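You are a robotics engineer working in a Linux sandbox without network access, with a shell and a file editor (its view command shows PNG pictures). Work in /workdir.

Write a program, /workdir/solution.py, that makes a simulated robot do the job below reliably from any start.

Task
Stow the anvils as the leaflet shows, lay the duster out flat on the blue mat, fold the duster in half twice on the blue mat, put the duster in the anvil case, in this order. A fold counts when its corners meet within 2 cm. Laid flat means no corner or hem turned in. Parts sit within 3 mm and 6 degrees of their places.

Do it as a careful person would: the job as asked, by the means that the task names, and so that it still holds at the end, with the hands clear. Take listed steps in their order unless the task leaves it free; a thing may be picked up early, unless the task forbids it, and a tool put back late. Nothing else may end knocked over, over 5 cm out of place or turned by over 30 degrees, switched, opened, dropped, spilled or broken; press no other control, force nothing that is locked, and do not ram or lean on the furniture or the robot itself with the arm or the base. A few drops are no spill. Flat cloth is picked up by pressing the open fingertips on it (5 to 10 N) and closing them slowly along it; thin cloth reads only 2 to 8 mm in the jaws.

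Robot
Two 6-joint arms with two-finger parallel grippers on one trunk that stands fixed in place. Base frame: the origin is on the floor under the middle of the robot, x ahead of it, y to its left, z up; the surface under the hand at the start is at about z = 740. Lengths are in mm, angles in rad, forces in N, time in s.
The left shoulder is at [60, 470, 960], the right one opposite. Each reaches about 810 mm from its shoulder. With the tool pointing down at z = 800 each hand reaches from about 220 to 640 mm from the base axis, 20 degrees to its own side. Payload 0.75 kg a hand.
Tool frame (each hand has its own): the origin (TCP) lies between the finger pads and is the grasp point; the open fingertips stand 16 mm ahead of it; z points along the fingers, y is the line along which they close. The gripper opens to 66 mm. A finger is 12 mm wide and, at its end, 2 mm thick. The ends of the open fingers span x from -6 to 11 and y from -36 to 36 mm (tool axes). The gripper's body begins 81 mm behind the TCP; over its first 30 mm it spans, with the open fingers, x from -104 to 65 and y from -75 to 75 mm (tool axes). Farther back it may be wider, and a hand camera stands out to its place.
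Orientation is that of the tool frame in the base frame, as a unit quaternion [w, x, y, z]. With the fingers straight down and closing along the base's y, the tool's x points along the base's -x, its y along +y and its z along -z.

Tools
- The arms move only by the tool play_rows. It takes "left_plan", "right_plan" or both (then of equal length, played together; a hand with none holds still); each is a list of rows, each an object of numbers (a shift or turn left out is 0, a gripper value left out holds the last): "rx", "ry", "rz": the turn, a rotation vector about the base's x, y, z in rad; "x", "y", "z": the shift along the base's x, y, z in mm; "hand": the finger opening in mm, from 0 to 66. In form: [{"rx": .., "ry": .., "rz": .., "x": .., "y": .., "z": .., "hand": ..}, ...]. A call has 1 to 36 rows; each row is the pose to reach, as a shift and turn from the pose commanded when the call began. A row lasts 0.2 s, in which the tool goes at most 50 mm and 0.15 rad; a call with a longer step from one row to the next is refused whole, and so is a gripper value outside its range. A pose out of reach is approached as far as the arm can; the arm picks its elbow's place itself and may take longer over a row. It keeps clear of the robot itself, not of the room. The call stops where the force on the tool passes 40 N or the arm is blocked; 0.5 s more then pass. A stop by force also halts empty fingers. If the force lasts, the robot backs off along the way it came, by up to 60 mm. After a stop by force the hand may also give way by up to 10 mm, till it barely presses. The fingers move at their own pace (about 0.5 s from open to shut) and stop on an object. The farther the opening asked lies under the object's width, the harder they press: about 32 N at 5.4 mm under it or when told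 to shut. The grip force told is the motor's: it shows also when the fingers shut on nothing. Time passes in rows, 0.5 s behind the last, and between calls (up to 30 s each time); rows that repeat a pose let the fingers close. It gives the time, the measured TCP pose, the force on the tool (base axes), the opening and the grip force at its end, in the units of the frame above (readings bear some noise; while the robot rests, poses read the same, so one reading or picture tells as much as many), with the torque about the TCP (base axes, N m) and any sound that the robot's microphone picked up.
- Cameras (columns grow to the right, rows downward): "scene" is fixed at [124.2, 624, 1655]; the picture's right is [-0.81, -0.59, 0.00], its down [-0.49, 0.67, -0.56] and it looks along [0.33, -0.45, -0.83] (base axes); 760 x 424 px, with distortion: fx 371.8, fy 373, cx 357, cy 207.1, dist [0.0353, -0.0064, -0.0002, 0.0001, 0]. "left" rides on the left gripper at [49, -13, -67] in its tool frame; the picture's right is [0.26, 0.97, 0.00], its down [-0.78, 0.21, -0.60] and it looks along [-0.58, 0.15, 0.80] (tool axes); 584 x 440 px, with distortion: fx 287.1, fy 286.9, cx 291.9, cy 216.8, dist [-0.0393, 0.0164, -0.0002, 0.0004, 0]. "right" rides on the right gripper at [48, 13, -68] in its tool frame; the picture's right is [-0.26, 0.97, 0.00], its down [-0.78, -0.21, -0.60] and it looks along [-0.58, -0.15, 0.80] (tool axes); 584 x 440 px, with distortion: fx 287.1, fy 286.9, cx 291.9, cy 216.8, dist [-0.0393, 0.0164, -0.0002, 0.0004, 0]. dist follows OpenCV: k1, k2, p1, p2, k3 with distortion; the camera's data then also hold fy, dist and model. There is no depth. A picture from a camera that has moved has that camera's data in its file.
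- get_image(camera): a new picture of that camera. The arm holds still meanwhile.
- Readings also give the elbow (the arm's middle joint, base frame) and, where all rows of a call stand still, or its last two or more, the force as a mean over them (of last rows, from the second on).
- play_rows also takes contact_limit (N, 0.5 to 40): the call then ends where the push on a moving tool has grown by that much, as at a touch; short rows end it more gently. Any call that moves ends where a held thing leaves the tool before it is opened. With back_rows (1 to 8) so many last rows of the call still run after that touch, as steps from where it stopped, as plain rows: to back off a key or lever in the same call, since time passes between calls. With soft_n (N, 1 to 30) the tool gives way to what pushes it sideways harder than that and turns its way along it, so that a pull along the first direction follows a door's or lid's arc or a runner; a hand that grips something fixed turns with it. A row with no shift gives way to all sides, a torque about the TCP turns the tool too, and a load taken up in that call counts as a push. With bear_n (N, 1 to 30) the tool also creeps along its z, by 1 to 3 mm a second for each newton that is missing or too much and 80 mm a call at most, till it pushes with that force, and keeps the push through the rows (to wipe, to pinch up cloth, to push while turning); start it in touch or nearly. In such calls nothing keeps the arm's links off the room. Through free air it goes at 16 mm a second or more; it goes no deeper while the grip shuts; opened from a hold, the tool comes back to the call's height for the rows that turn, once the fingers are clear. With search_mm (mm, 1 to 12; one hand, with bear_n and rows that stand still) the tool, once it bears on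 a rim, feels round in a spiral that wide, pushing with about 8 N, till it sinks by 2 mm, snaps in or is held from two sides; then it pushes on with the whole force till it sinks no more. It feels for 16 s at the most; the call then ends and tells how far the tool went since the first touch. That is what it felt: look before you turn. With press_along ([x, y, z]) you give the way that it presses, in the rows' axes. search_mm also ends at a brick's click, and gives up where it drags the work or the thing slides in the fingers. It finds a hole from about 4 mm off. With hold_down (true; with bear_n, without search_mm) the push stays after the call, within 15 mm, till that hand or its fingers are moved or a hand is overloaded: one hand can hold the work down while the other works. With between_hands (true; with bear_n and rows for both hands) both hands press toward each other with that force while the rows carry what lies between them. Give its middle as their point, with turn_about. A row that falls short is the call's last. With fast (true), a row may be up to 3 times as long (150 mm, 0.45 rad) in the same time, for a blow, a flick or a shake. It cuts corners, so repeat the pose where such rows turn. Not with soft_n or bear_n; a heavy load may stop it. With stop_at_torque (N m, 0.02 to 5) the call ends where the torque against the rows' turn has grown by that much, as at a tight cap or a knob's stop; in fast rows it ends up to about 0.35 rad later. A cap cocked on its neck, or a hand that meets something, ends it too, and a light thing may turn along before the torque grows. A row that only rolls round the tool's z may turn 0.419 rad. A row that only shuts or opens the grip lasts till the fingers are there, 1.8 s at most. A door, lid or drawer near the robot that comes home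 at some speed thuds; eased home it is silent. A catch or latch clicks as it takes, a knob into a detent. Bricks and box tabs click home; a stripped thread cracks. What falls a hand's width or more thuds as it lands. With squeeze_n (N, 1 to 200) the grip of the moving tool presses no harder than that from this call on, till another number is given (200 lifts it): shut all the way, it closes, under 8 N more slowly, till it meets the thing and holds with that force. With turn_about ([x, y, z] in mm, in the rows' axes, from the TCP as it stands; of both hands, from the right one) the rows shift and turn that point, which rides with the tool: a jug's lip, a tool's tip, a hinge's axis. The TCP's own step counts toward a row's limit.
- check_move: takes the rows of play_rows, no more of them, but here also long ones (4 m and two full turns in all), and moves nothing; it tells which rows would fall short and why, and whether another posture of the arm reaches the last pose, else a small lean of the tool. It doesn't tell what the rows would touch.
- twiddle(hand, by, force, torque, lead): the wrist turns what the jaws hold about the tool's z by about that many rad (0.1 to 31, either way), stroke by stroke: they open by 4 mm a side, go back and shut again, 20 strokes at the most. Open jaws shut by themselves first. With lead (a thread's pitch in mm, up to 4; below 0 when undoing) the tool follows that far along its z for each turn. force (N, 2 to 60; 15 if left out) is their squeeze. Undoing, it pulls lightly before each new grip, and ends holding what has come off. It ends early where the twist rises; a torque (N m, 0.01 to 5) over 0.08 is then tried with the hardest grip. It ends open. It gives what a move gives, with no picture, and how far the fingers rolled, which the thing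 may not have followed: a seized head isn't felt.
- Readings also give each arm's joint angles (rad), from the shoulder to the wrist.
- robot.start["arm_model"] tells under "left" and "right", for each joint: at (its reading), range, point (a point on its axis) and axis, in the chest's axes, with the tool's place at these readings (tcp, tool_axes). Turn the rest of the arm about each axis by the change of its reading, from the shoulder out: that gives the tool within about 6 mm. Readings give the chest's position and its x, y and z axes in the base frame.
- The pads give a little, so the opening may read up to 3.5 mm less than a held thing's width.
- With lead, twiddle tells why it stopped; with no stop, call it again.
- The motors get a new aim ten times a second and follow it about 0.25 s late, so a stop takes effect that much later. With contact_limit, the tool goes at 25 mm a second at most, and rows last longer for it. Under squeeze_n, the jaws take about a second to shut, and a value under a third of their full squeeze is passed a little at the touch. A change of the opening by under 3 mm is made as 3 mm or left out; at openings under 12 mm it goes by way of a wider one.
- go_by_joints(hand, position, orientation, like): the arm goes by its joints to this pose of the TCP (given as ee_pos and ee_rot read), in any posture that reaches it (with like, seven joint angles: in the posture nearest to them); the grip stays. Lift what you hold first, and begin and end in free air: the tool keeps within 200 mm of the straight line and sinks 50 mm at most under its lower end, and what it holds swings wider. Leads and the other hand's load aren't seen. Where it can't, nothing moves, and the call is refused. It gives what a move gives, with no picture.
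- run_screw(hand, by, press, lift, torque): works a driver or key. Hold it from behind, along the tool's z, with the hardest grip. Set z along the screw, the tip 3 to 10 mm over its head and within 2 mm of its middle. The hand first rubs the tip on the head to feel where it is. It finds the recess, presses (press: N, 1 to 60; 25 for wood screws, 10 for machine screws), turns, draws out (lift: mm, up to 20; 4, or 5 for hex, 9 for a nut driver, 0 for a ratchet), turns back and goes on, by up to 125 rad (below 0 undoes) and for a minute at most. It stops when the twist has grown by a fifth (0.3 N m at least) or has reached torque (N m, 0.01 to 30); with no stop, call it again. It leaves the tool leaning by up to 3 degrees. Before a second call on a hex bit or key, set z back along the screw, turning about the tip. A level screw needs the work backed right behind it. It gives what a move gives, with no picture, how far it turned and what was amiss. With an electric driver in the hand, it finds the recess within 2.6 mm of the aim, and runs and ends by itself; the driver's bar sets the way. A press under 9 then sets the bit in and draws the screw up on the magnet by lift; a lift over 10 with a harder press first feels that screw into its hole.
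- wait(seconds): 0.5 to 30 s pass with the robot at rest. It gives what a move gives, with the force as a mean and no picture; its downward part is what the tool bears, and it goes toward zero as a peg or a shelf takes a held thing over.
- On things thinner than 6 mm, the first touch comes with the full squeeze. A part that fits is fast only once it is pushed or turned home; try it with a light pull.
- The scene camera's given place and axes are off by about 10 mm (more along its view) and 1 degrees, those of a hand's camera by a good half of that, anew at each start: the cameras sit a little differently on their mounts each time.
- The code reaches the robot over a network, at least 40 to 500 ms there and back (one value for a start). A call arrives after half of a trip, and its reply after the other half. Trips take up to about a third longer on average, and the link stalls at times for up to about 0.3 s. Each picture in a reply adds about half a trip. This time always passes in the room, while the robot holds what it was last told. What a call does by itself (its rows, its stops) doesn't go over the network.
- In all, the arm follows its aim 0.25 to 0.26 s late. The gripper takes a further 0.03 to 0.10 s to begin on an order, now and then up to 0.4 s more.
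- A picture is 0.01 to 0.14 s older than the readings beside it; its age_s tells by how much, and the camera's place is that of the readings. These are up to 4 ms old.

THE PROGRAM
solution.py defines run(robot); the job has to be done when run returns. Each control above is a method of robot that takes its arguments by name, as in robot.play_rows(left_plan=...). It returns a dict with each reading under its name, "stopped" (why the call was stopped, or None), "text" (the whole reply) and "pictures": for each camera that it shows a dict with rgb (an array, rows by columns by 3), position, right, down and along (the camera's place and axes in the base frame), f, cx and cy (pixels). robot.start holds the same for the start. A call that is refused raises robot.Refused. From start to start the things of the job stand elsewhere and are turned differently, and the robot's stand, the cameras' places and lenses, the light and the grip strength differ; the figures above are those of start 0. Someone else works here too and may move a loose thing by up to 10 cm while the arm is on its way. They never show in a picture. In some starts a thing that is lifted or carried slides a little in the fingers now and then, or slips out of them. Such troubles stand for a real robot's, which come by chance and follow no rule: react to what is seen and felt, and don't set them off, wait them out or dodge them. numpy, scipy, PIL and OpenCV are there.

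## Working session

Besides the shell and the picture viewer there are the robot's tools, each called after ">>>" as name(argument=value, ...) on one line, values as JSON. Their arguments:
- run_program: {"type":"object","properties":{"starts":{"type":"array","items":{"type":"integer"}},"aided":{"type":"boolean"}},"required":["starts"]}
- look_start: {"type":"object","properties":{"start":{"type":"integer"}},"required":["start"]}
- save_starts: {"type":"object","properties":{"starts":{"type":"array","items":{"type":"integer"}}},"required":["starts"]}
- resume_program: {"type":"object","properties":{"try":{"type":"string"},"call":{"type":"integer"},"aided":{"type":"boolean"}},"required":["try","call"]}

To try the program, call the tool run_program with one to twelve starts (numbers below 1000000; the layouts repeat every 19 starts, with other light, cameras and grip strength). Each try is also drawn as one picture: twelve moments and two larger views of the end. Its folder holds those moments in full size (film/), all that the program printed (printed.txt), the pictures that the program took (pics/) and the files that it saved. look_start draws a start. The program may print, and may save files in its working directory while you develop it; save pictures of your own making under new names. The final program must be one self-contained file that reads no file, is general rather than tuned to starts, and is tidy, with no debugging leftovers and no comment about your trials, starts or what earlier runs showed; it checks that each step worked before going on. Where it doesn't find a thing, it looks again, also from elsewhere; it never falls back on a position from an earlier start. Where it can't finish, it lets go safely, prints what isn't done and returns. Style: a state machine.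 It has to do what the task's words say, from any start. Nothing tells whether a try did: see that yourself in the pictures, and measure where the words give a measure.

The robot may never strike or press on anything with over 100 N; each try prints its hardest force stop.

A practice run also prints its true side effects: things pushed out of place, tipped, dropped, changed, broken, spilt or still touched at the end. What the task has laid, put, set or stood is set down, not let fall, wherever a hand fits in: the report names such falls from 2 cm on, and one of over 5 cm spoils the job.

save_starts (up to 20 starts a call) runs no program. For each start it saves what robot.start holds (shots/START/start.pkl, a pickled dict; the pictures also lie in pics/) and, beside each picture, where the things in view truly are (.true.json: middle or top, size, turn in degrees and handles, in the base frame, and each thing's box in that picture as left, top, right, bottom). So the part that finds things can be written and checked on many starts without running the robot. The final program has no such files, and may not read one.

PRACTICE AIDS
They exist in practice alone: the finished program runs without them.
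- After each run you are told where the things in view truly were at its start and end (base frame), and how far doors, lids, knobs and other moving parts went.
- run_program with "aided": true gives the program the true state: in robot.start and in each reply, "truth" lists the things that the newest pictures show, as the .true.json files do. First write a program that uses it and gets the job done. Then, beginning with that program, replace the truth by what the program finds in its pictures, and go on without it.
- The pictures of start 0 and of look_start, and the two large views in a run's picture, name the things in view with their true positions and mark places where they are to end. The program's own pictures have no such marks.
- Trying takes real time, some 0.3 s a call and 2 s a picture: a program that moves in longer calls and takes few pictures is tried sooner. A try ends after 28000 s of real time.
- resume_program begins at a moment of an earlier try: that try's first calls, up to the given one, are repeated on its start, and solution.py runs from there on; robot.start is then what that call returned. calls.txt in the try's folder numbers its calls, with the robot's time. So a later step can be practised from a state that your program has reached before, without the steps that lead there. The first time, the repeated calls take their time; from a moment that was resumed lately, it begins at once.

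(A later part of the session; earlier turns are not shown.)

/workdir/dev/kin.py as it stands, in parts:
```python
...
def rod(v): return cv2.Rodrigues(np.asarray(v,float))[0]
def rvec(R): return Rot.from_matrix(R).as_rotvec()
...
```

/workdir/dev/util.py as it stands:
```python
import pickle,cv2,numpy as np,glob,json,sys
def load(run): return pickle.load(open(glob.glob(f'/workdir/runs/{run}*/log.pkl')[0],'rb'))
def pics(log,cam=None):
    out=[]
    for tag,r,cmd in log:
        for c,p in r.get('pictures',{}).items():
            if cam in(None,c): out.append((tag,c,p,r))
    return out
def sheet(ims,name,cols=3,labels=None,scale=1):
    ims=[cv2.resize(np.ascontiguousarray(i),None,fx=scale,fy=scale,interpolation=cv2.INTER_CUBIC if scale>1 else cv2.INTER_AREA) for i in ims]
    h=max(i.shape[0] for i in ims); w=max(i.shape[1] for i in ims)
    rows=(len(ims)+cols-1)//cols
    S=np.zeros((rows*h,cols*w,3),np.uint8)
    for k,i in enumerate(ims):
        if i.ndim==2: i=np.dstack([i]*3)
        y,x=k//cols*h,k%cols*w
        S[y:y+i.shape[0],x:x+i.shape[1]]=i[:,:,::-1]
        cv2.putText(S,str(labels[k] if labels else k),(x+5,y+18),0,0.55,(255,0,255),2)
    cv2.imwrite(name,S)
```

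View /workdir/tmp/a.png

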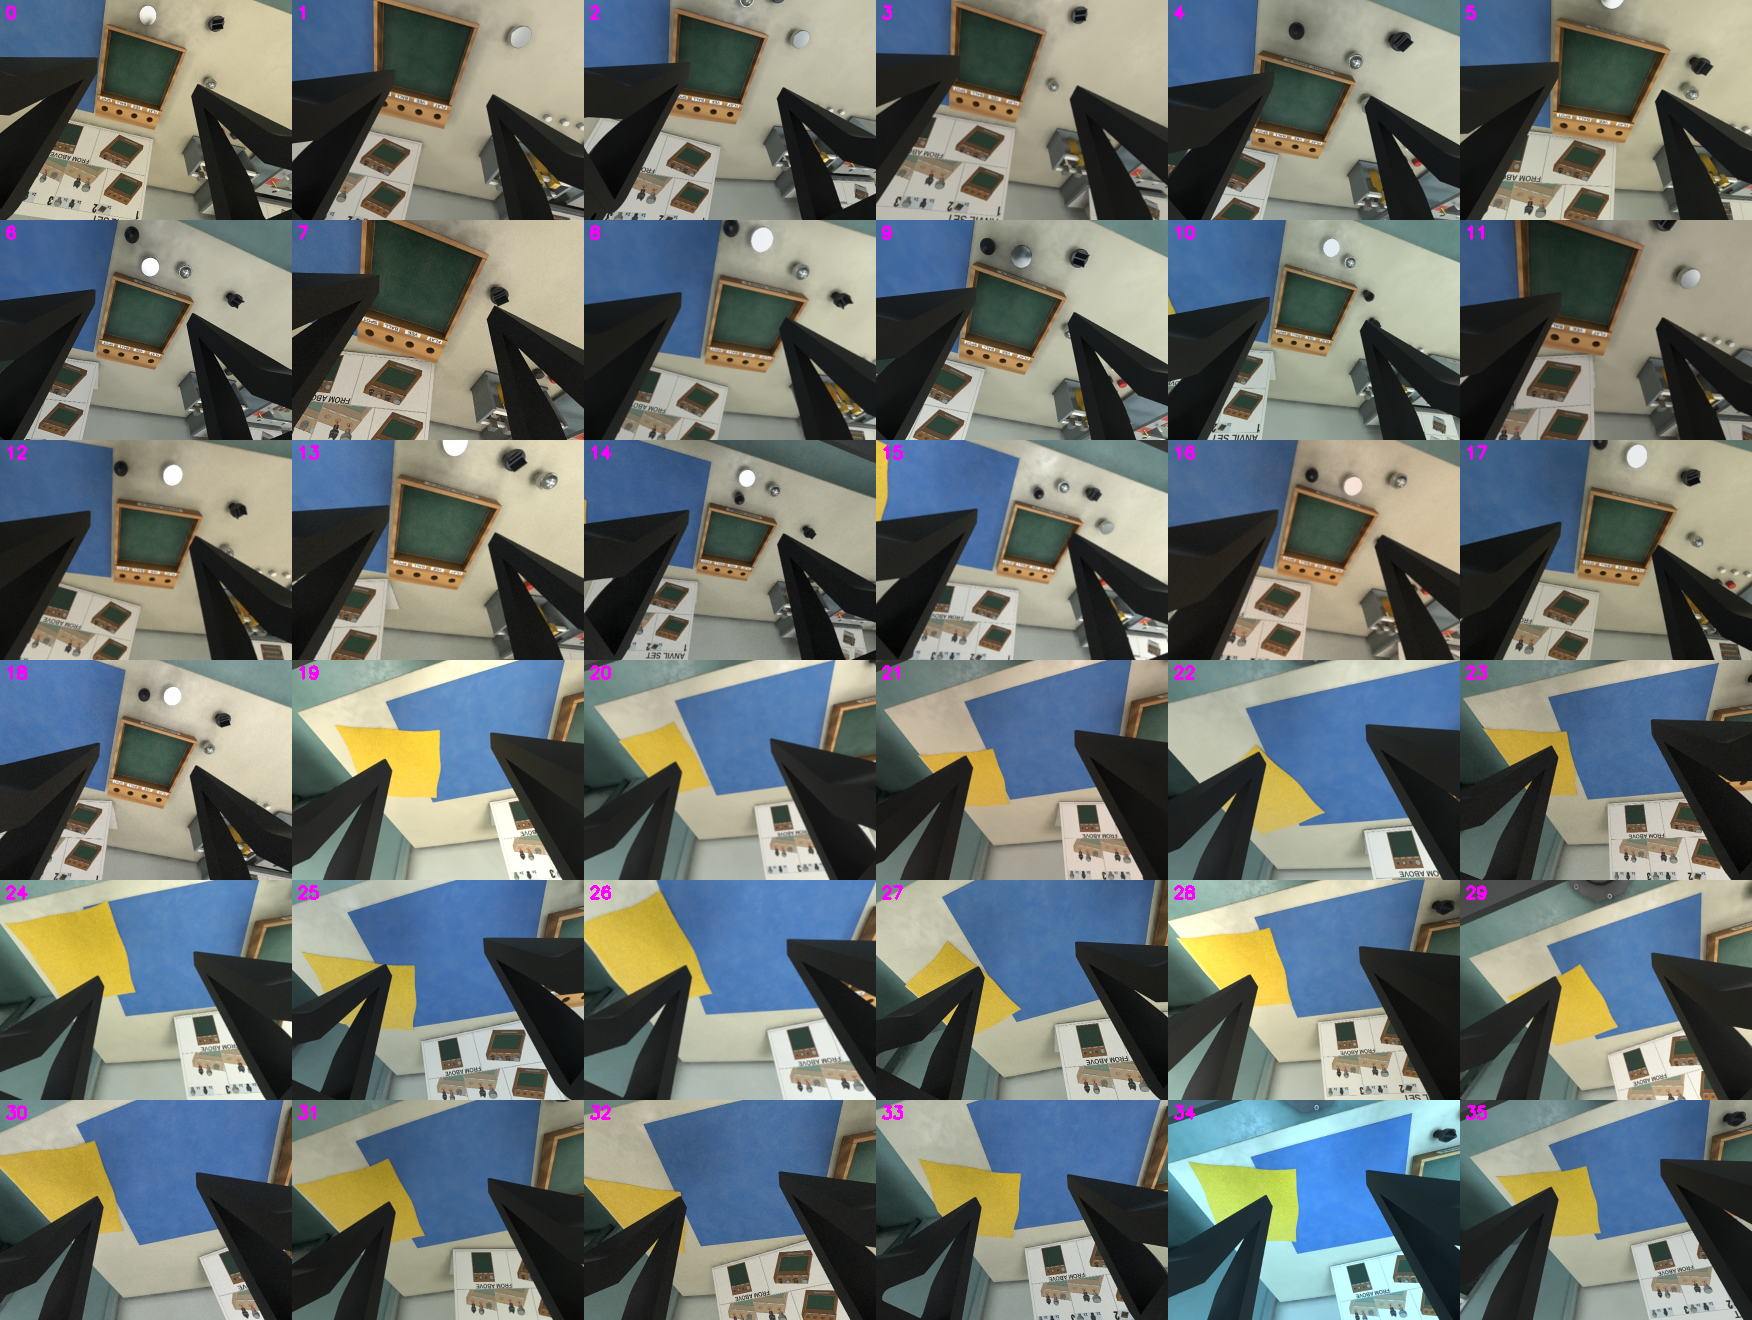

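>>> run_program(starts=[13,8,1], aided=true)

```text
start 13: the program ran to its end; ended at 207 s after 118 calls; force stops 0; side effects: none; picture: runs/004_start13/film.png
truly, at the start (base frame, mm): flat anvil middle [312.0, 223.0, 760.0], turned -93.0 degrees; vee anvil middle [310.0, 330.0, 763.0], turned 54.0 degrees; ball anvil middle [324.0, 406.0, 765.0], turned -50.0 degrees; spot anvil middle [292.0, 152.0, 767.0], turned -79.0 degrees; duster middle [540.0, -427.0, 734.0], its own corners [[354.0, -520.0, 733.0], [618.0, -519.0, 637.0], [718.0, -351.0, 741.0], [452.0, -257.0, 745.0]], 88% lying open; blue mat top [485.0, -75.0, 742.0], turned -90.0 degrees; anvil case top [488.0, 245.0, 748.0], turned -90.0 degrees; anvil case middle [525.0, 245.0, 760.0], turned -90.0 degrees
truly, at the end (base frame, mm): flat anvil middle [312.0, 223.0, 760.0], turned -93.0 degrees; vee anvil middle [310.0, 330.0, 763.0], turned 54.0 degrees; ball anvil middle [324.0, 406.0, 765.0], turned -50.0 degrees; spot anvil middle [292.0, 152.0, 767.0], turned -79.0 degrees; duster middle [540.0, -427.0, 734.0], its own corners [[354.0, -520.0, 733.0], [618.0, -519.0, 637.0], [718.0, -351.0, 741.0], [452.0, -257.0, 745.0]], 88% lying open; blue mat top [485.0, -75.0, 742.0], turned -90.0 degrees; anvil case top [488.0, 245.0, 748.0], turned -90.0 degrees; end cap middle [560.0, 630.0, 749.0], turned 90.0 degrees; anvil case middle [525.0, 245.0, 760.0], turned -90.0 degrees
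err [-3.1 -0.4  2.9] [0.4 0.9 0.3] F [-0.8, -1.1, 3.6] gap 65.9 stop None clock 133.6 pics [] 3.7
 right cmd [ 409.3 -288.9  937. ] err [-0.6  0.4 -2. ] [ 0.4  1.2 -0. ] F [7.3, 3.6, -3.3] gap 65.9 stop None clock 137.5 pics [] 3.8
 right cmd [514.8 -79.4 889.2] err [-2.4 -3.  -1.8] [0.2 1.7 0.3] F [-10.3, -7.0, -0.8] gap 65.9 stop None clock 140.7 pics [] 2.8
 right cmd [ 469.5 -168.8  938.3] err [-2.   0.2  1.8] [ 0.7  0.3 -0.3] F [-15.9, -10.0, -3.3] gap 65.9 stop None clock 146.8 pics [] 2.1
 right cmd [ 504.6 -372.6 1015. ] err [-0.4 -1.4 -4.7] [ 0.   2.8 -0.2] F [12.2, 2.1, 2.3] gap 65.9 stop None clock 150.5 pics [] 2.5
 right cmd [ 414.  -129.9  934.8] err [-3.7 -0.6  1.6] [ 0.2  1.8 -0.1] F [-10.3, -10.7, -2.5] gap 65.9 stop None clock 153.8 pics [] 1.6
 right cmd [ 502.2 -189.   961.7] err [-0.8  0.  -7.9] [0.2 1.6 0.6] F [9.0, 6.0, -0.4] gap 65.9 stop None clock 157.8 pics [] 2.0
 right cmd [ 478.4 -161.7  904. ] err [-2.6 -1.   1.5] [-0.2 -0.8  0. ] F [-10.3, -5.8, 0.0] gap 65.9 stop None clock 161.8 pics [] 2.3
 right cmd [ 384.9   33.3 1033.1] err [-0.2 -0.9 -0.5] [ 0.1  1.1 -0.1] F [-9.8, -14.1, -5.8] gap 65.9 stop None clock 168.7 pics [] 2.3
 right cmd [ 499.4 -205.6  900.4] err [-0.4 -2.9  4.5] [ 1.   1.4 -0.3] F [1.1, -0.1, 3.7] gap 65.9 stop None clock 172.2 pics [] 1.9
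 right cmd [342.  -85.7 915.4] err [-0.5 -2.2 -8.1] [-0.3  0.9  0.1] F [4.6, 6.5, -3.8] gap 65.9 stop None clock 175.3 pics [] 1.6
 right cmd [ 496.7 -153.8  932.9] err [-3.1 -3.5  1. ] [0.5 0.7 0.1] F [-10.4, -8.5, -1.8] gap 65.9 stop None clock 178.3 pics [] 2.1
 right cmd [ 373.5 -349.9 1143.3] err [ 1.   0.4 -3.4] [0.5 2.3 0.3] F [1.3, 1.3, -3.3] gap 65.9 stop None clock 181.9 pics [] 3.8
 right cmd [ 447.2  -45.  1011.7] err [-2.  -0.7  1.3] [0.2 1.3 0.5] F [-8.4, -6.1, -2.2] gap 65.9 stop None clock 187.9 pics [] 5.1
 right cmd [ 490.2 -144.2  940.1] err [-2.5  0.1  1.6] [0.7 0.8 0.1] F [0.0, 0.8, 1.7] gap 65.9 stop None clock 191.1 pics [] 3.0
 right cmd [ 510.6 -207.7  883. ] err [-1.8  0.   2.4] [ 0.6  1.4 -0.5] F [0.5, -0.2, 1.3] gap 65.9 stop None clock 194.0 pics [] 3.0
 right cmd [ 419.1 -230.7  915.7] err [-0.3 -0.4 -2.7] [0.5 0.9 0.1] F [8.1, 4.8, -0.6] gap 65.9 stop None clock 197.6 pics [] 3.9
 right cmd [ 341.  -222.3 1011.4] err [-1.3 -1.2 -3.6] [-0.2  2.4 -0.5] F [1.2, -0.5, -4.6] gap 65.9 stop None clock 201.1 pics [] 5.0
 right cmd [ 289.5 -348.4  913.6] err [-1.6  0.2  5.7] [0.6 1.1 0.7] F [5.9, 2.8, 0.0] gap 65.9 stop None clock 206.4 pics [] 2.8

start 8: the program ran to its end; ended at 206 s after 118 calls; force stops 0; side effects: none; picture: runs/004_start8/film.png
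truly, at the start (base frame, mm): flat anvil middle [300.0, 152.0, 760.0], turned -82.0 degrees; vee anvil middle [372.0, 379.0, 763.0], turned -30.0 degrees; ball anvil middle [335.0, 251.0, 765.0], turned 136.0 degrees; spot anvil middle [295.0, 94.0, 767.0], turned 74.0 degrees; duster middle [537.0, -457.0, 738.0], its own corners [[441.0, -576.0, 667.0], [709.0, -558.0, 742.0], [630.0, -286.0, 743.0], [361.0, -370.0, 741.0]], 96% lying open; blue mat top [485.0, -125.0, 742.0], turned -90.0 degrees; anvil case top [488.0, 195.0, 748.0], turned -90.0 degrees; anvil case middle [525.0, 195.0, 760.0], turned -90.0 degrees
truly, at the end (base frame, mm): flat anvil middle [300.0, 152.0, 760.0], turned -82.0 degrees; vee anvil middle [372.0, 379.0, 763.0], turned -30.0 degrees; ball anvil middle [335.0, 251.0, 765.0], turned 136.0 degrees; spot anvil middle [295.0, 94.0, 767.0], turned 74.0 degrees; duster middle [537.0, -457.0, 738.0], its own corners [[441.0, -576.0, 667.0], [709.0, -558.0, 742.0], [630.0, -286.0, 743.0], [361.0, -370.0, 741.0]], 96% lying open; blue mat top [485.0, -125.0, 742.0], turned -90.0 degrees; anvil case top [488.0, 195.0, 748.0], turned -90.0 degrees; end cap middle [560.0, 580.0, 749.0], turned 90.0 degrees; end cap middle [560.0, 635.0, 749.0], turned 90.0 degrees
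] err [ 1.8  2.9 -5.4] [-0.1  1.4  0. ] F [1.6, 1.0, -4.0] gap 66.0 stop None clock 139.8 pics [] 3.0
 right cmd [414.7 -78.1 911.7] err [-3.2 -1.8 -1. ] [-0.1  0.5  0.1] F [-7.7, -7.9, -0.4] gap 66.0 stop None clock 143.0 pics [] 2.2
 right cmd [ 303.  -206.7 1079. ] err [ 4.5  2.4 -2.4] [-0.5 -0.1  0.3] F [4.8, 5.8, 0.9] gap 66.0 stop None clock 146.1 pics [] 2.3
 right cmd [ 535.6 -319.9  969.4] err [-3.6 -2.7 -0.2] [ 0.6  1.1 -0. ] F [-9.5, -3.1, -0.9] gap 66.0 stop None clock 151.8 pics [] 2.8
 right cmd [ 480.2 -277.5  892.2] err [-3.6 -1.5 -6.3] [-0.1  1.3  0.5] F [9.3, 3.6, -2.1] gap 66.0 stop None clock 154.2 pics [] 1.6
 right cmd [ 358.6 -290.4  967.4] err [ 1.2 -1.5 -0.2] [ 0.3  0.9 -0.2] F [6.2, 3.2, -1.8] gap 66.0 stop None clock 157.1 pics [] 1.7
 right cmd [ 495.6 -152.8 1063.3] err [-0.7  1.2 -2.8] [0.5 0.4 0.2] F [-14.6, -9.7, -7.4] gap 66.0 stop None clock 160.1 pics [] 1.8
 right cmd [357.4 -98.9 934.2] err [-1.5 -2.5 -8.3] [-0.7  0.7  0.4] F [5.5, 8.8, -1.7] gap 66.0 stop None clock 162.9 pics [] 1.7
 right cmd [ 353.3  -13.6 1085.2] err [ 0.9 -1.1 -2.4] [-0.3 -0.1  0.1] F [-5.8, -12.8, -6.0] gap 66.0 stop None clock 168.0 pics [] 1.9
 right cmd [ 409.  -193.3 1032.2] err [0.3 2.  3.9] [ 1.   0.4 -0.5] F [0.3, 0.1, 2.0] gap 66.0 stop None clock 171.7 pics [] 1.8
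 right cmd [ 284.2 -324.   892. ] err [-0.7  1.4  3.4] [0.4 0.8 0.5] F [5.3, 5.0, -1.1] gap 66.0 stop None clock 174.7 pics [] 1.5
 right cmd [ 498.3 -303.7  931.8] err [-3.9  1.5  2.6] [0.8 0.8 0.4] F [-7.4, -1.7, -0.9] gap 66.0 stop None clock 177.9 pics [] 1.4
 right cmd [ 506.7 -137.1  919.2] err [-1.6 -0.  -0.5] [ 0.2  1.5 -0.3] F [-14.8, -11.3, -2.2] gap 66.0 stop None clock 181.2 pics [] 1.6
 right cmd [ 348.8 -340.8 1088.1] err [ 4.6  2.3 -0.1] [0.3 0.7 0.5] F [6.2, 2.9, 2.2] gap 66.0 stop None clock 186.9 pics [] 1.8
 right cmd [ 310.5 -267.5 1041.9] err [1.5 2.  2.4] [0.2 0.8 0.4] F [3.4, 4.0, 3.6] gap 66.0 stop None clock 189.3 pics [] 1.6
 right cmd [464.  -44.3 938.7] err [-0.3  0.7 -1.4] [-0.3 -0.2  0.2] F [-12.3, -14.5, -4.5] gap 66.0 stop None clock 192.8 pics [] 2.9
 right cmd [333.7 -99.6 937.3] err [-0.2 -1.3 -7.4] [-0.5  1.2  0.1] F [5.2, 7.2, -3.0] gap 66.0 stop None clock 196.8 pics [] 3.2
 right cmd [ 510.4 -251.2  940.2] err [-0.4 -0.6  0.1] [ 0.6  0.4 -0.1] F [-12.2, -4.9, -2.7] gap 66.0 stop None clock 199.8 pics [] 4.6
 right cmd [ 372.1 -139.7 1057.3] err [ 2.9  2.1 -9.2] [-0.5  1.8 -0.2] F [6.0, 6.1, -0.2] gap 66.0 stop None clock 205.7 pics [] 3.2

start 1: the program ran to its end; ended at 165 s after 118 calls; force stops 0; side effects: none; picture: runs/004_start1/film.png
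truly, at the start (base frame, mm): flat anvil middle [389.0, 484.0, 760.0], turned -168.0 degrees; vee anvil middle [293.0, 381.0, 763.0], turned -87.0 degrees; ball anvil middle [297.0, 320.0, 765.0], turned -93.0 degrees; spot anvil middle [302.0, 257.0, 767.0], turned 33.0 degrees; duster middle [490.0, -375.0, 734.0], its own corners [[356.0, -469.0, 668.0], [636.0, -471.0, 688.0], [619.0, -232.0, 741.0], [338.0, -255.0, 741.0]], 86% lying open; blue mat top [485.0, -25.0, 742.0], turned -90.0 degrees; anvil case top [488.0, 295.0, 748.0], turned -90.0 degrees; anvil case middle [525.0, 295.0, 760.0], turned -90.0 degrees; brass test panel middle [697.0, 630.0, 810.0], turned -90.0 degrees; red terminal nut middle [620.0, 645.0, 751.0], turned 90.0 degrees
truly, at the end (base frame, mm): flat anvil middle [389.0, 484.0, 760.0], turned -168.0 degrees; vee anvil middle [293.0, 381.0, 763.0], turned -87.0 degrees; ball anvil middle [297.0, 320.0, 765.0], turned -93.0 degrees; spot anvil middle [302.0, 257.0, 767.0], turned 33.0 degrees; duster middle [490.0, -375.0, 734.0], its own corners [[356.0, -469.0, 668.0], [636.0, -471.0, 688.0], [619.0, -232.0, 741.0], [338.0, -255.0, 741.0]], 86% lying open; blue mat top [485.0, -25.0, 742.0], turned -90.0 degrees; anvil case top [488.0, 295.0, 748.0], turned -90.0 degrees; anvil case middle [525.0, 295.0, 760.0], turned -90.0 degrees
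[-2.  -2.3  0.5] [ 0.8  0.8 -0.1] F [-10.5, -7.5, -1.7] gap 66.1 stop None clock 110.1 pics [] 2.0
 right cmd [337.9  -1.7 941.6] err [-3.1 -2.8 -1.4] [-0.   0.4  0.5] F [-6.0, -10.2, -1.7] gap 66.1 stop None clock 112.6 pics [] 1.7
 right cmd [ 485.6 -116.5  888.3] err [-1.8 -5.2  0.5] [0.1 1.5 0.1] F [-2.8, -2.9, 1.5] gap 66.1 stop None clock 115.4 pics [] 2.0
 right cmd [ 483.3 -198.5  944.4] err [ -3.2  -3.6 -12.8] [-0.6  3.  -0.3] F [2.4, 0.8, -4.7] gap 66.1 stop None clock 119.3 pics [] 1.7
 right cmd [ 321.5 -286.4 1139.3] err [ 3.  -0.7 -2.2] [0.2 2.  0. ] F [0.3, 0.6, -5.0] gap 66.1 stop None clock 122.0 pics [] 1.9
 right cmd [ 395.2 -131.6  914. ] err [-4.7 -5.   0.6] [ 0.5  1.2 -0. ] F [-5.5, -6.7, 0.8] gap 66.1 stop None clock 125.0 pics [] 3.1
 right cmd [381.2  -7.2 898.7] err [-2.4 -2.9 -0.4] [-0.1  1.7 -0.4] F [-11.0, -15.5, -2.0] gap 66.1 stop None clock 127.9 pics [] 2.1
 right cmd [330.  -94.2 906.1] err [-0.7 -3.7 -6.8] [-0.4  1.4  0.1] F [6.9, 9.5, -1.1] gap 66.1 stop None clock 130.7 pics [] 2.2
 right cmd [ 528.  -191.1  904.3] err [-4.8 -3.2 -0.4] [0.  1.9 0.5] F [-9.8, -2.4, 0.5] gap 66.1 stop None clock 135.8 pics [] 2.0
 right cmd [ 293.9 -121.8  932.2] err [-1.2 -1.5 -2.8] [-0.   1.   0.6] F [5.2, 7.5, -1.7] gap 66.1 stop None clock 138.6 pics [] 2.3
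 right cmd [ 510.3 -148.   912. ] err [-2.3 -4.2 -0.8] [0.4 0.6 0.2] F [-10.3, -7.2, -1.5] gap 66.1 stop None clock 141.0 pics [] 1.9
 right cmd [398.2  22.  889. ] err [-4.7 -3.3 -1.8] [0.1 1.4 0.2] F [-9.2, -14.0, -1.0] gap 66.1 stop None clock 143.5 pics [] 1.9
 right cmd [443.4 -16.8 940.5] err [ -1.9  -5.1 -18.8] [-1.6  2.9  0.1] F [1.2, 0.2, -5.8] gap 66.1 stop None clock 145.9 pics [] 1.4
 right cmd [351.9 -59.4 947.3] err [-1.7 -3.2 -4.7] [-0.2  1.4  0.1] F [-3.0, -5.0, -3.2] gap 66.1 stop None clock 150.8 pics [] 2.3
 right cmd [ 512.2 -188.8  933.1] err [ -3.2  -2.5 -11. ] [-0.1  2.   0.2] F [7.0, 3.9, -1.5] gap 66.1 stop None clock 153.2 pics [] 1.3
 right cmd [ 368.6 -164.8  928.5] err [-2.1 -1.6 -6.4] [-0.1  1.7  0.3] F [7.4, 6.9, -1.4] gap 66.1 stop None clock 155.2 pics [] 1.1
 right cmd [ 419.9 -206.3 1144.5] err [-1.3  0.4  0.7] [0.6 1.8 0.2] F [-9.8, -6.8, -8.4] gap 66.1 stop None clock 157.7 pics [] 1.5
 right cmd [ 488.9 -192.   891.3] err [-2.6 -2.5  4.4] [0.6 0.3 0.3] F [0.1, 1.2, 4.3] gap 66.1 stop None clock 160.8 pics [] 1.6
 right cmd [ 412.5 -230.5 1090.2] err [ 0.4 -0.7 -6.8] [-0.1  2.   0.2] F [1.1, 1.3, -4.7] gap 66.1 stop None clock 165.3 pics [] 1.9
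```

```bash
cd /workdir; cat > tmp/col.py <<'E'
import sys; sys.path.insert(0,'dev')
from util import *; from kin import *
np.set_printoptions(suppress=True,linewidth=200,precision=2)
def rays(p):
    h,w=p['rgb'].shape[:2]
    K=np.array([[p['f'],0,p['cx']],[0,p['fy'],p['cy']],[0,0,1]])
    uv=np.dstack(np.meshgrid(np.arange(w),np.arange(h))).astype(np.float32).reshape(-1,1,2)
    n=cv2.undistortPoints(uv,K,p['dist']).reshape(h,w,2)
    return n[...,:1]*p['right']+n[...,1:]*p['down']+p['along']
def stats(p,T):
    d=rays(p); t=(741-p['position'][2])/np.minimum(d[...,2],-1e-3); X=p['position']+d*t[...,None]
    yc=[x for x in T if x['name']=='blue mat'][0]['top'][1]
    im=cv2.GaussianBlur(p['rgb'].astype(np.float32),(0,0),1.2)
    on=(X[...,0]>270)&(X[...,0]<700)&(abs(X[...,1])<600)
    mn=im.min(2); v=mn[on]
    th=0.8*np.percentile(v,97)
    w=np.median(im[on&(mn>th)],0)
    n=(im+4)/(w+4); a=np.log(n[...,0]/n[...,1]); b=np.log(n[...,2]/n[...,1]); g=n.max(2)
    out=[w.round()]
    for m in [on&(b>0.3)&(g>0.4),on&(b<-0.4)&(X[...,1]<yc)&(g>0.5),on&(a>0.15)&(X[...,1]>yc+150)&(g>0.4),on&(abs(X[...,1]-yc-320)<60)&(abs(X[...,0]-488)<60)&(g>0.2)]:
        out.append(np.array([np.median(a[m]),np.median(b[m]),np.median(g[m])]) if m.sum()>200 else None)
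    return out
for s in range(19):
    d=pickle.load(open(f'shots/{s}/start.pkl','rb')); T=json.load(open(f'shots/{s}/pics/000_scene.true.json'))['things']
    for c in('left','right'):
        if s%3==0 or s==10: print(s,c,*stats(d['pictures'][c],T))
L=load('004_start13')
for tag,c,p,r in pics(L,'right')[:14]: print(c,*stats(p,L[0][1]['truth']))
E
python3 tmp/col.py
```

```text
0 left [198. 188. 155.] [-0.41  0.48  0.92] None [ 0.23 -0.3   0.83] [-0.37 -0.07  0.39]
0 right [233. 225. 190.] [-0.4   0.47  1.01] [ 0.13 -0.89  1.09] [ 0.25 -0.28  0.5 ] [-0.22  0.01  0.48]
3 left [181. 175. 155.] [-0.41  0.48  0.94] None [ 0.24 -0.3   0.84] [-0.38 -0.07  0.38]
3 right [192. 195. 175.] [-0.4   0.48  1.  ] [ 0.14 -0.64  1.09] None None
6 left [185. 183. 163.] [-0.42  0.5   0.88] None [ 0.25 -0.29  0.82] [-0.34 -0.03  0.45]
6 right [184. 190. 175.] [-0.41  0.48  0.96] [ 0.15 -0.76  1.08] [ 0.25 -0.28  0.69] [-0.09  0.06  0.26]
9 left [194. 195. 176.] [-0.41  0.49  0.9 ] None [ 0.24 -0.3   0.8 ] [-0.35 -0.05  0.42]
9 right [218. 212. 178.] [-0.41  0.49  0.96] [ 0.14 -0.83  1.16] [ 0.24 -0.26  0.56] [-0.26  0.    0.38]
10 left [185. 193. 171.] [-0.42  0.48  0.91] [ 0.14 -0.68  1.  ] [ 0.23 -0.27  0.83] [-0.37 -0.05  0.44]
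10 right [198. 194. 169.] [-0.41  0.46  1.04] [ 0.14 -0.84  1.13] [ 0.24 -0.27  0.59] [-0.25 -0.01  0.59]
12 left [191. 182. 154.] [-0.41  0.5   0.88] None [ 0.25 -0.29  0.82] [-0.32 -0.04  0.45]
12 right [164. 164. 142.] [-0.41  0.48  0.99] [ 0.15 -0.84  1.1 ] [ 0.25 -0.28  0.55] [-0.24 -0.01  0.6 ]
15 left [205. 202. 184.] [-0.4   0.47  0.9 ] [ 0.15 -0.83  1.11] [ 0.24 -0.29  0.85] [-0.32 -0.05  0.47]
15 right [180. 238. 246.] [-0.42  0.47  0.97] [ 0.15 -0.88  1.08] [ 0.23 -0.25  0.58] [-0.22  0.01  0.5 ]
18 left [215. 208. 185.] [-0.41  0.48  0.93] None [ 0.23 -0.26  0.8 ] [-0.34 -0.05  0.43]
18 right [187. 187. 167.] [-0.41  0.48  1.02] [ 0.15 -0.84  1.11] [ 0.26 -0.28  0.54] [ 0.19 -0.21  0.54]
right [181. 177. 153.] [-0.4   0.48  0.97] [ 0.15 -0.75  1.09] [ 0.25 -0.29  0.52] [-0.25 -0.01  0.51]
right [186. 180. 156.] [-0.42  0.48  1.  ] None [ 0.25 -0.3   0.51] [-0.02  0.07  0.27]
right [190. 184. 159.] [-0.42  0.48  0.96] None [ 0.26 -0.3   0.5 ] [-0.07  0.14  0.24]
right [184. 180. 156.] [-0.4   0.47  1.01] [ 0.15 -0.82  1.09] [ 0.25 -0.27  0.49] [-0.21  0.    0.61]
right [171. 167. 145.] [-0.4   0.48  1.08] [ 0.15 -0.79  1.17] [ 0.26 -0.31  0.55] [-0.04  0.08  0.25]
right [192. 186. 160.] [-0.42  0.49  1.02] [ 0.15 -0.92  1.08] [ 0.24 -0.29  0.59] [-0.21  0.01  0.59]
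right [166. 161. 139.] [-0.43  0.49  1.02] None [ 0.24 -0.28  0.54] [-0.19  0.02  0.66]
right [189. 184. 161.] [-0.4   0.47  0.97] [ 0.14 -0.75  1.08] [ 0.25 -0.28  0.49] None
right [184. 178. 153.] [-0.42  0.49  1.  ] None [ 0.25 -0.29  0.54] [-0.19  0.03  0.67]
right [194. 188. 162.] [-0.41  0.48  0.95] [ 0.15 -0.96  0.99] [ 0.26 -0.3   0.46] [-0.02  0.05  0.22]
right [196. 190. 163.] [-0.42  0.48  1.01] None [ 0.25 -0.27  0.52] [-0.02  0.06  0.29]
right [198. 192. 166.] [-0.41  0.48  0.92] [ 0.15 -0.98  0.92] [ 0.26 -0.31  0.49] None
right [202. 197. 170.] [-0.41  0.48  0.9 ] [ 0.16 -1.06  1.01] [ 0.25 -0.28  0.52] [-0.02 -0.02  0.67]
right [217. 211. 183.] [-0.41  0.47  0.94] None [ 0.25 -0.27  0.51] [-0.18  0.02  0.63]
```

```bash
cd /workdir; python3 -c "
import sys; sys.path.insert(0,'dev')
from util import *
L=load('002'); P=pics(L,'left')
d=pickle.load(open('shots/3/start.pkl','rb'))
sheet([P[5][2]['rgb'][0:220,292:584],P[13][2]['rgb'][220:440,150:442],P[6][2]['rgb'][0:220,170:462],d['pictures']['scene']['rgb'][170:390,180:472]],'tmp/a.png',2,scale=2.6)
"
```

```text
(no output)
```

View /workdir/tmp/a.png

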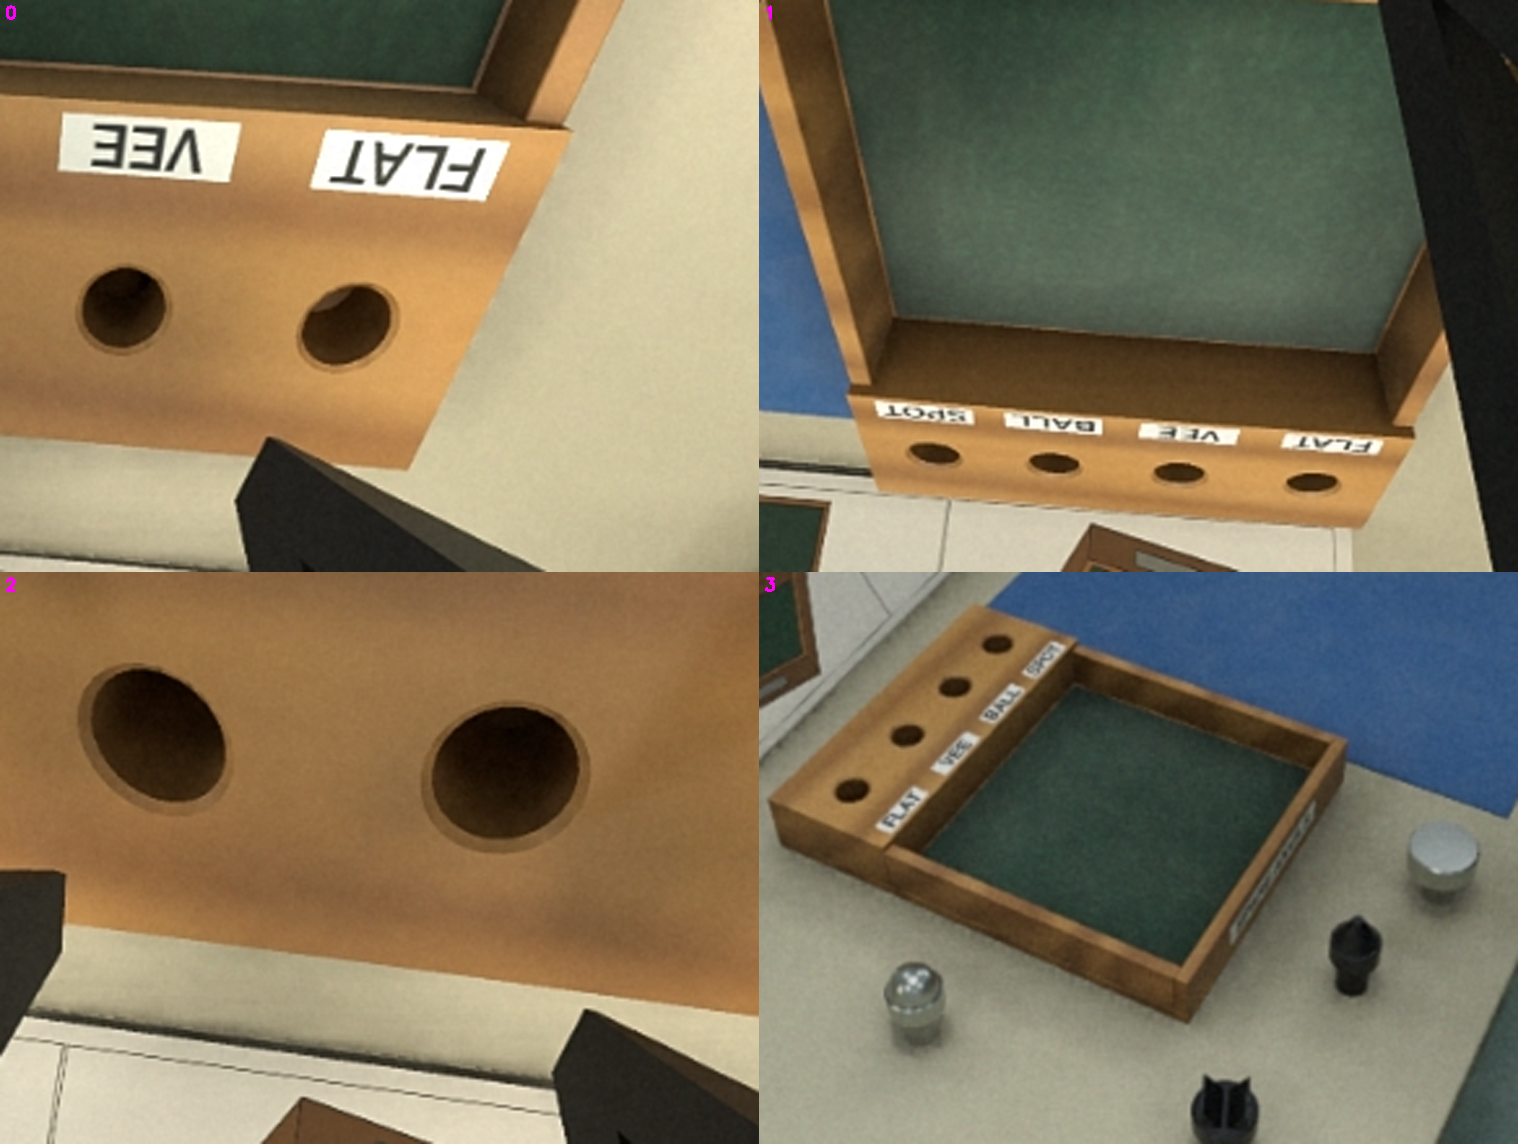

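```bash
cd /workdir; cat > tmp/pnp.py <<'E'
import sys; sys.path.insert(0,'dev')
from util import *; from kin import *
np.set_printoptions(suppress=True,linewidth=200,precision=2)
class View:
    def __init__(s,p,white=None):
        s.K=np.array([[p['f'],0,p['cx']],[0,p['fy'],p['cy']],[0,0,1]])
        h,w=p['rgb'].shape[:2]; s.w,s.h=w,h
        mx,my=cv2.initUndistortRectifyMap(s.K,p['dist'],None,s.K,(w,h),cv2.CV_32FC1)
        s.rgb=cv2.remap(p['rgb'],mx,my,cv2.INTER_LINEAR)
        s.t=np.array(p['position'],float); s.R=Rot.from_matrix(np.c_[p['right'],p['down'],p['along']]).as_matrix()
        im=cv2.GaussianBlur(s.rgb.astype(np.float32),(0,0),1.0)
        if white is None:
            uv=np.dstack(np.meshgrid(np.arange(w),np.arange(h))).reshape(-1,2)
            d=np.c_[uv,np.ones(len(uv))]@np.linalg.inv(s.K).T@s.R.T
            X=s.t+d*((741-s.t[2])/np.minimum(d[:,2],-1e-3))[:,None]
            c=im.reshape(-1,3)[(X[:,0]>270)&(X[:,0]<700)&(abs(X[:,1])<600)]
            white=np.median(c[c.min(1)>0.8*np.percentile(c.min(1),97)],0)
        s.white=white
        s.col=(s.rgb.astype(np.float32)+4)/(white+4).astype(np.float32)
        n=(im+4)/(white+4); a=np.log(n[...,0]/n[...,1]); b=np.log(n[...,2]/n[...,1]); g=n.max(2)
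        s.a,s.b,s.g=a,b,g
        L=np.zeros((h,w),np.uint8)
        L[(abs(a)<0.1)&(abs(b)<0.16)&(g>0.45)]=1
        L[(a<-0.2)&(b>0.26)&(g>0.35)]=2
        L[(a>0.14)&(b<-0.12)&(b>-2.6*a)&(g>0.15)]=4
        L[(a<-0.11)&(b<0.15)&(b>-0.25)&(g>0.15)&(g<0.8)]=8
        s.L=L
    def proj(s,X):
        c=(X-s.t)@s.R
        z=np.maximum(c[:,2:],1)
        return c[:,:2]/z*[s.K[0,0],s.K[1,1]]+s.K[:2,2],c
GEO0=dict(wall=36.,front=58.,gx0=-129.,gx1=55.,gy=95.,ix0=-130.,iy=96.,hx=105.,h0=74.,h1=21.,h2=-28.,h3=-75.,hr=10.,hz=38.5)
def model(cam,yc,G):
    P=[];T=[];I=[];O=[];ID=[]
    def line(a,b,i,o,k,step=8):
        a=np.array(a,float);b=np.array(b,float);l=np.linalg.norm(b-a);n=int(round(l/40))*5
        t=np.linspace(4/l,1-4/l,n)[:,None]
        P.append(a+(b-a)*t);T.append(np.tile((b-a)/l,(n,1)));I.extend([i]*n);O.extend([o]*n);ID.extend([k]*n)
    def facing(a,b): return (b[1]-a[1])*(cam[0]-a[0])-(b[0]-a[0])*(cam[1]-a[1])>0
    def rect(c,x0,x1,y): 
        q=[(c[0]+x0,c[1]-y),(c[0]+x1,c[1]-y),(c[0]+x1,c[1]+y),(c[0]+x0,c[1]+y)]
        return [(q[i],q[(i+1)%4]) for i in range(4)]
    for a,b in rect((485,yc),-200,200,200):
        z=740 if facing(a,b) else 742; line((*a,z),(*b,z),2,1,0)
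    c=(525,yc+320)
    for E,h,skip in((rect(c,-138,G['front'],104),G['wall'],1),(rect(c,G['front'],138,104),40,3)):
        for k,(a,b) in enumerate(E):
            if k==skip: continue
            z=740 if facing(a,b) else 740+h; line((*a,z),(*b,z),4,3,1 if z==740 else 2)
    for k,((a,b),(a2,b2)) in enumerate(zip(rect(c,G['gx0'],G['gx1'],G['gy']),rect(c,G['ix0'],G['front'],G['iy']))):
        if facing(a2,b2): z=780 if k==1 else 740+G['wall']; line((*a2,z),(*b2,z),8,4,3)
        else: line((*a,748),(*b,748),8,4,4)
    th=np.arange(20)*np.pi/10
    for k in range(4):
        P.append(np.c_[c[0]+G['hx']+G['hr']*np.cos(th),c[1]+G['h%d'%k]+G['hr']*np.sin(th),th*0+740+G['hz']]);T.append(np.c_[-np.sin(th),np.cos(th),th*0]);I.extend([0]*20);O.extend([4]*20);ID.extend([5]*20)
    return np.vstack(P),np.vstack(T),np.array(I),np.array(O),np.array(ID)
def samp(im,xy,mode=cv2.INTER_LINEAR): return cv2.remap(im,xy[...,0].astype(np.float32),xy[...,1].astype(np.float32),mode)
def measure(v,P,T,I,O,rng):
    u,c=v.proj(P); d=v.proj(P+T)[0]-u; d/=np.linalg.norm(d,axis=1)[:,None]+1e-9
    n=np.c_[-d[:,1],d[:,0]]
    ok=(c[:,2]>30)&(u[:,0]>-rng)&(u[:,0]<v.w+rng)&(u[:,1]>-rng)&(u[:,1]<v.h+rng)
    u=np.clip(u,-999,2000)
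    s=np.arange(-rng-4,rng+5); Q=u[:,None]+n[:,None]*s[None,:,None]
    L=samp(v.L,Q,cv2.INTER_NEAREST); C=samp(v.col,Q)
    m=len(s); cs=lambda A,k:A[:,4+k:m-4+k]
    ins=(cs(L,-3)&I[:,None])>0; out=((cs(L,3)&O[:,None])>0)&((cs(L,4)&O[:,None])>0)
    hole=(I==0)[:,None]&(cs(C,-3)[...,0]<0.62*cs(C,3)[...,0])&(rng<=8)&(cs(C,-3)[...,0]>0)
    hit=(ins|hole)&out
    step=cs(C,3)-cs(C,-3); step/=np.linalg.norm(step,axis=2,keepdims=True)+1e-6
    gr=((cs(C,1)-cs(C,-1))*step).sum(2)
    sc=np.where(hit,gr,-1); k=sc.argmax(1); r=np.arange(len(P)); ok&=sc[r,k]>0.02
    prof=np.stack([(C[r,k+4+j]*step[r,k]).sum(1) for j in range(-3,4)],1)
    g=np.maximum(np.diff(prof,axis=1),0)**2
    off=(g*np.arange(-2.5,3)).sum(1)/(g.sum(1)+1e-9)+k-rng
    U=u+n*off[:,None]
    ok&=(U[:,0]>4)&(U[:,0]<v.w-5)&(U[:,1]>4)&(U[:,1]<v.h-5)
    return ok,U,n
def jac(v,P,n):
    u,c=v.proj(P); f=v.K[0,0]
    g=np.c_[n*f/c[:,2:],-(n*c[:,:2]).sum(1)*f/c[:,2]**2]@v.R.T
    return u,g,np.c_[-g,-np.cross(P-v.t,g)]
def fit(v,yc,G):
    t0,R0=v.t.copy(),v.R.copy(); W0=np.diag([1/20**2]*3+[1/0.08**2]*3)
    for rng,sg in((45,12),(25,5),(8,2),(4,0.8),(3,0.5)):
        P,T,I,O,ID=model(v.t,yc,G); ok,U,n=measure(v,P,T,I,O,rng); cam=v.t.copy()
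        for it in range(5):
            u,g,J=jac(v,P[ok],n[ok]); r=((U[ok]-u)*n[ok]).sum(1)
            w=1/(1+(r/sg/1.5)**2)**2/sg**2/4
            H=J.T@(J*w[:,None])
            d=np.linalg.solve(H+W0,J.T@(w*r)-W0@np.r_[v.t-t0,rvec(v.R@R0.T)])
            v.t=v.t+d[:3]; v.R=rod(d[3:])@v.R
    return dict(ok=ok,U=U,n=n,r=r,w=w,H=H,cov=np.linalg.inv(H+W0),ID=ID[ok],cam=cam,t0=t0,R0=R0,J=J,g=g)
if __name__=='__main__':
    G=dict(GEO0)
    for rep in range(3):
        out=[]; keys=list(G); A=np.eye(len(keys))*0.1; bb=np.zeros(len(keys)); ims=[]; RR=[[] for _ in range(6)]
        for run in ['002','004_start13','004_start8','004_start1/']:
            L=load(run.rstrip('/')) if run[-1]!='/' else pickle.load(open('runs/'+run+'log.pkl','rb')); yc=[x for x in L[0][1]['truth'] if x['name']=='blue mat'][0]['top'][1]
            white={c:View(L[0][1]['pictures'][c]).white for c in('left','right')}
            hist=[]
            for tag,r,cmd in L:
                if 'left_ee_pos' in r: last=r; hist.append({k:x for k,x in r.items() if k not in('pictures','truth')})
                for c,p in r.get('pictures',{}).items():
                    if c=='scene': continue
                    v=View(p,white[c]); F=fit(v,yc,G)
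                    out.append(dict(run=run,h=c,r=hist[-1],prev=hist[max(0,len(hist)-3):],start=hist[0],t=v.t,R=v.R,t0=F['t0'],R0=F['R0'],cov=F['cov'],n=len(F['r']),med=np.median(abs(F['r'])) if len(F['r']) else 9))
                    P0=model(F['cam'],yc,G)[0]; Jg=[]
                    for k in keys:
                        P1=model(F['cam'],yc,{**G,k:G[k]+1e-3})[0]
                        Jg.append((((P1-P0)/1e-3)[F['ok']]*F['g']).sum(1))
                    Jg=np.array(Jg).T; B=F['J'].T@(Jg*F['w'][:,None])
                    A+=Jg.T@(Jg*F['w'][:,None])-B.T@F['cov']@B; bb+=Jg.T@(F['w']*F['r'])
                    for k in range(6): RR[k]+=list(F['r'][F['ID']==k])
                    im=v.rgb.copy()
                    for x in v.proj(P0)[0]: cv2.circle(im,tuple(np.clip(x,-99,999).round().astype(int)),1,(255,0,0),-1)
                    for x in F['U'][F['ok']]: cv2.circle(im,tuple(x.round().astype(int)),1,(0,255,0),-1)
                    ims.append(im)
        d=np.linalg.solve(A,bb)
        for k,x in zip(keys,d): G[k]+=x
        print({k:round(float(x),2) for k,x in G.items()}); print([(round(float(np.median(x)),2),round(float(np.median(np.abs(x))),2)) for x in RR])
    pickle.dump(out,open('tmp/pnp.pkl','wb'))
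    sheet(ims[5:8]+ims[20:23]+ims[50:53],'tmp/a.png',3,scale=0.9)
    for o in out[18:72:2]: print(o['run'],o['h'],o['n'],round(o['med'],2),o['t']-o['t0'],np.degrees(rvec(o['R']@o['R0'].T)),np.sqrt(np.diag(o['cov']))[:3])
E
time python3 tmp/pnp.py
```

```text
{'wall': 35.77, 'front': 57.93, 'gx0': -128.79, 'gx1': 55.34, 'gy': 94.86, 'ix0': -130.29, 'iy': 95.79, 'hx': 101.89, 'h0': 74.53, 'h1': 21.68, 'h2': -27.82, 'h3': -75.43, 'hr': 9.35, 'hz': 38.82}
[(-0.04, 0.09), (-0.21, 0.41), (-0.0, 0.16), (-0.0, 0.15), (0.43, 0.52), (-0.33, 1.53)]
{'wall': 35.66, 'front': 58.16, 'gx0': -128.7, 'gx1': 55.44, 'gy': 94.79, 'ix0': -130.4, 'iy': 95.71, 'hx': 100.54, 'h0': 74.81, 'h1': 21.98, 'h2': -27.76, 'h3': -75.55, 'hr': 9.59, 'hz': 38.98}
[(-0.03, 0.09), (-0.15, 0.38), (0.05, 0.19), (-0.02, 0.11), (0.44, 0.5), (0.08, 0.45)]
{'wall': 35.61, 'front': 57.89, 'gx0': -128.69, 'gx1': 55.59, 'gy': 94.76, 'ix0': -130.43, 'iy': 95.7, 'hx': 100.09, 'h0': 74.9, 'h1': 22.08, 'h2': -27.76, 'h3': -75.63, 'hr': 9.71, 'hz': 39.05}
[(-0.03, 0.09), (-0.11, 0.38), (-0.0, 0.16), (-0.03, 0.11), (0.37, 0.45), (0.03, 0.24)]
002 left 21 0.23 [6.03 1.02 2.59] [-3.91 -0.68  3.22] [6.12 5.13 5.97]
004_start13 left 328 0.2 [ 1.52 -4.43 -7.76] [ 0.42 -1.9   0.06] [0.54 1.09 0.72]
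004_start13 left 156 0.15 [ 0.93 -8.45 -5.59] [ 0.18 -1.7  -0.26] [1.24 0.46 1.36]
004_start13 left 125 0.06 [-6.05 -7.51 -2.94] [ 1.73 -1.3   1.36] [2.08 1.1  0.93]
004_start13 left 260 0.2 [ 2.93 -0.36 -6.05] [ 0.17 -1.51  0.48] [1.22 0.74 0.69]
004_start13 left 290 0.17 [-2.05 -9.29 -3.92] [ 0.55 -1.81 -0.02] [0.79 0.44 0.65]
004_start13 left 275 0.22 [-0.41 -7.3  -7.33] [ 0.78 -1.92  0.32] [1.02 0.96 0.68]
004_start13 left 200 0.15 [ 3.45 -9.07 -2.92] [ 0.58 -1.06 -0.11] [1.09 0.9  1.06]
004_start13 left 235 0.17 [ 4.82 -7.1  -5.64] [ 0.57 -1.44  0.38] [1.41 0.92 0.84]
004_start13 left 143 0.12 [-1.25 -8.92 -5.6 ] [-0.15 -1.7   0.31] [0.51 1.27 0.58]
004_start13 left 188 0.21 [-0.13 -5.61 -4.12] [-0.52 -2.15 -0.46] [2.15 0.86 1.42]
004_start13 left 168 0.17 [ 6.48 -6.94 -5.41] [ 1.29 -0.65  0.07] [1.22 1.85 0.47]
004_start13 left 277 0.17 [-4.73 -6.87 -3.27] [ 2.29 -0.82 -0.  ] [0.4  0.3  0.27]
004_start13 left 73 0.05 [-6.08 -8.78 -3.36] [ 1.3  -1.68  0.48] [2.08 3.27 1.05]
004_start13 left 244 0.14 [-1.08 -8.58 -4.52] [-0.71 -1.66  0.33] [0.45 0.85 0.54]
004_start13 right 255 0.17 [-0.79 -1.47 -1.34] [-0.8  -0.36  3.59] [0.97 1.13 0.72]
004_start13 right 97 0.1 [-0.6  -3.    0.04] [-0.33  0.24  3.74] [1.94 2.42 3.06]
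004_start13 right 310 0.19 [-1.98 -0.94 -2.95] [-1.55 -1.2   3.22] [0.92 0.72 0.66]
004_start13 right 325 0.18 [ 0.89 -1.6  -3.75] [-2.1  -1.31  3.03] [0.45 0.61 1.1 ]
004_start13 right 230 0.17 [ 3.49 -1.33 -1.49] [-1.05 -0.78  3.71] [2.43 1.11 1.49]
004_start13 right 405 0.18 [ 3.97 -2.26  0.46] [-0.26  0.39  3.8 ] [1.32 0.31 0.55]
004_start13 right 144 0.15 [-3.05 -0.44 -0.56] [-1.22 -0.92  3.39] [2.08 1.12 0.66]
004_start13 right 341 0.2 [-2.51 -0.45 -4.17] [-0.83 -1.4   3.42] [1.54 0.82 1.39]
004_start13 right 200 0.15 [-0.45 -2.57 -0.63] [-0.79  0.29  3.63] [0.47 0.74 0.35]
004_start13 right 414 0.17 [ 3.19 -3.34  0.23] [-0.41 -1.08  3.63] [1.9  0.88 1.13]
004_start13 right 96 0.12 [-1.11 -2.71 -0.28] [-0.3   0.21  3.63] [1.63 1.48 0.6 ]
004_start13 right 76 0.07 [-1.14 -2.71 -1.12] [-1.22 -0.3   3.59] [6.35 1.45 3.54]
real	0m19.644s
user	0m21.472s
sys	0m0.443s
```

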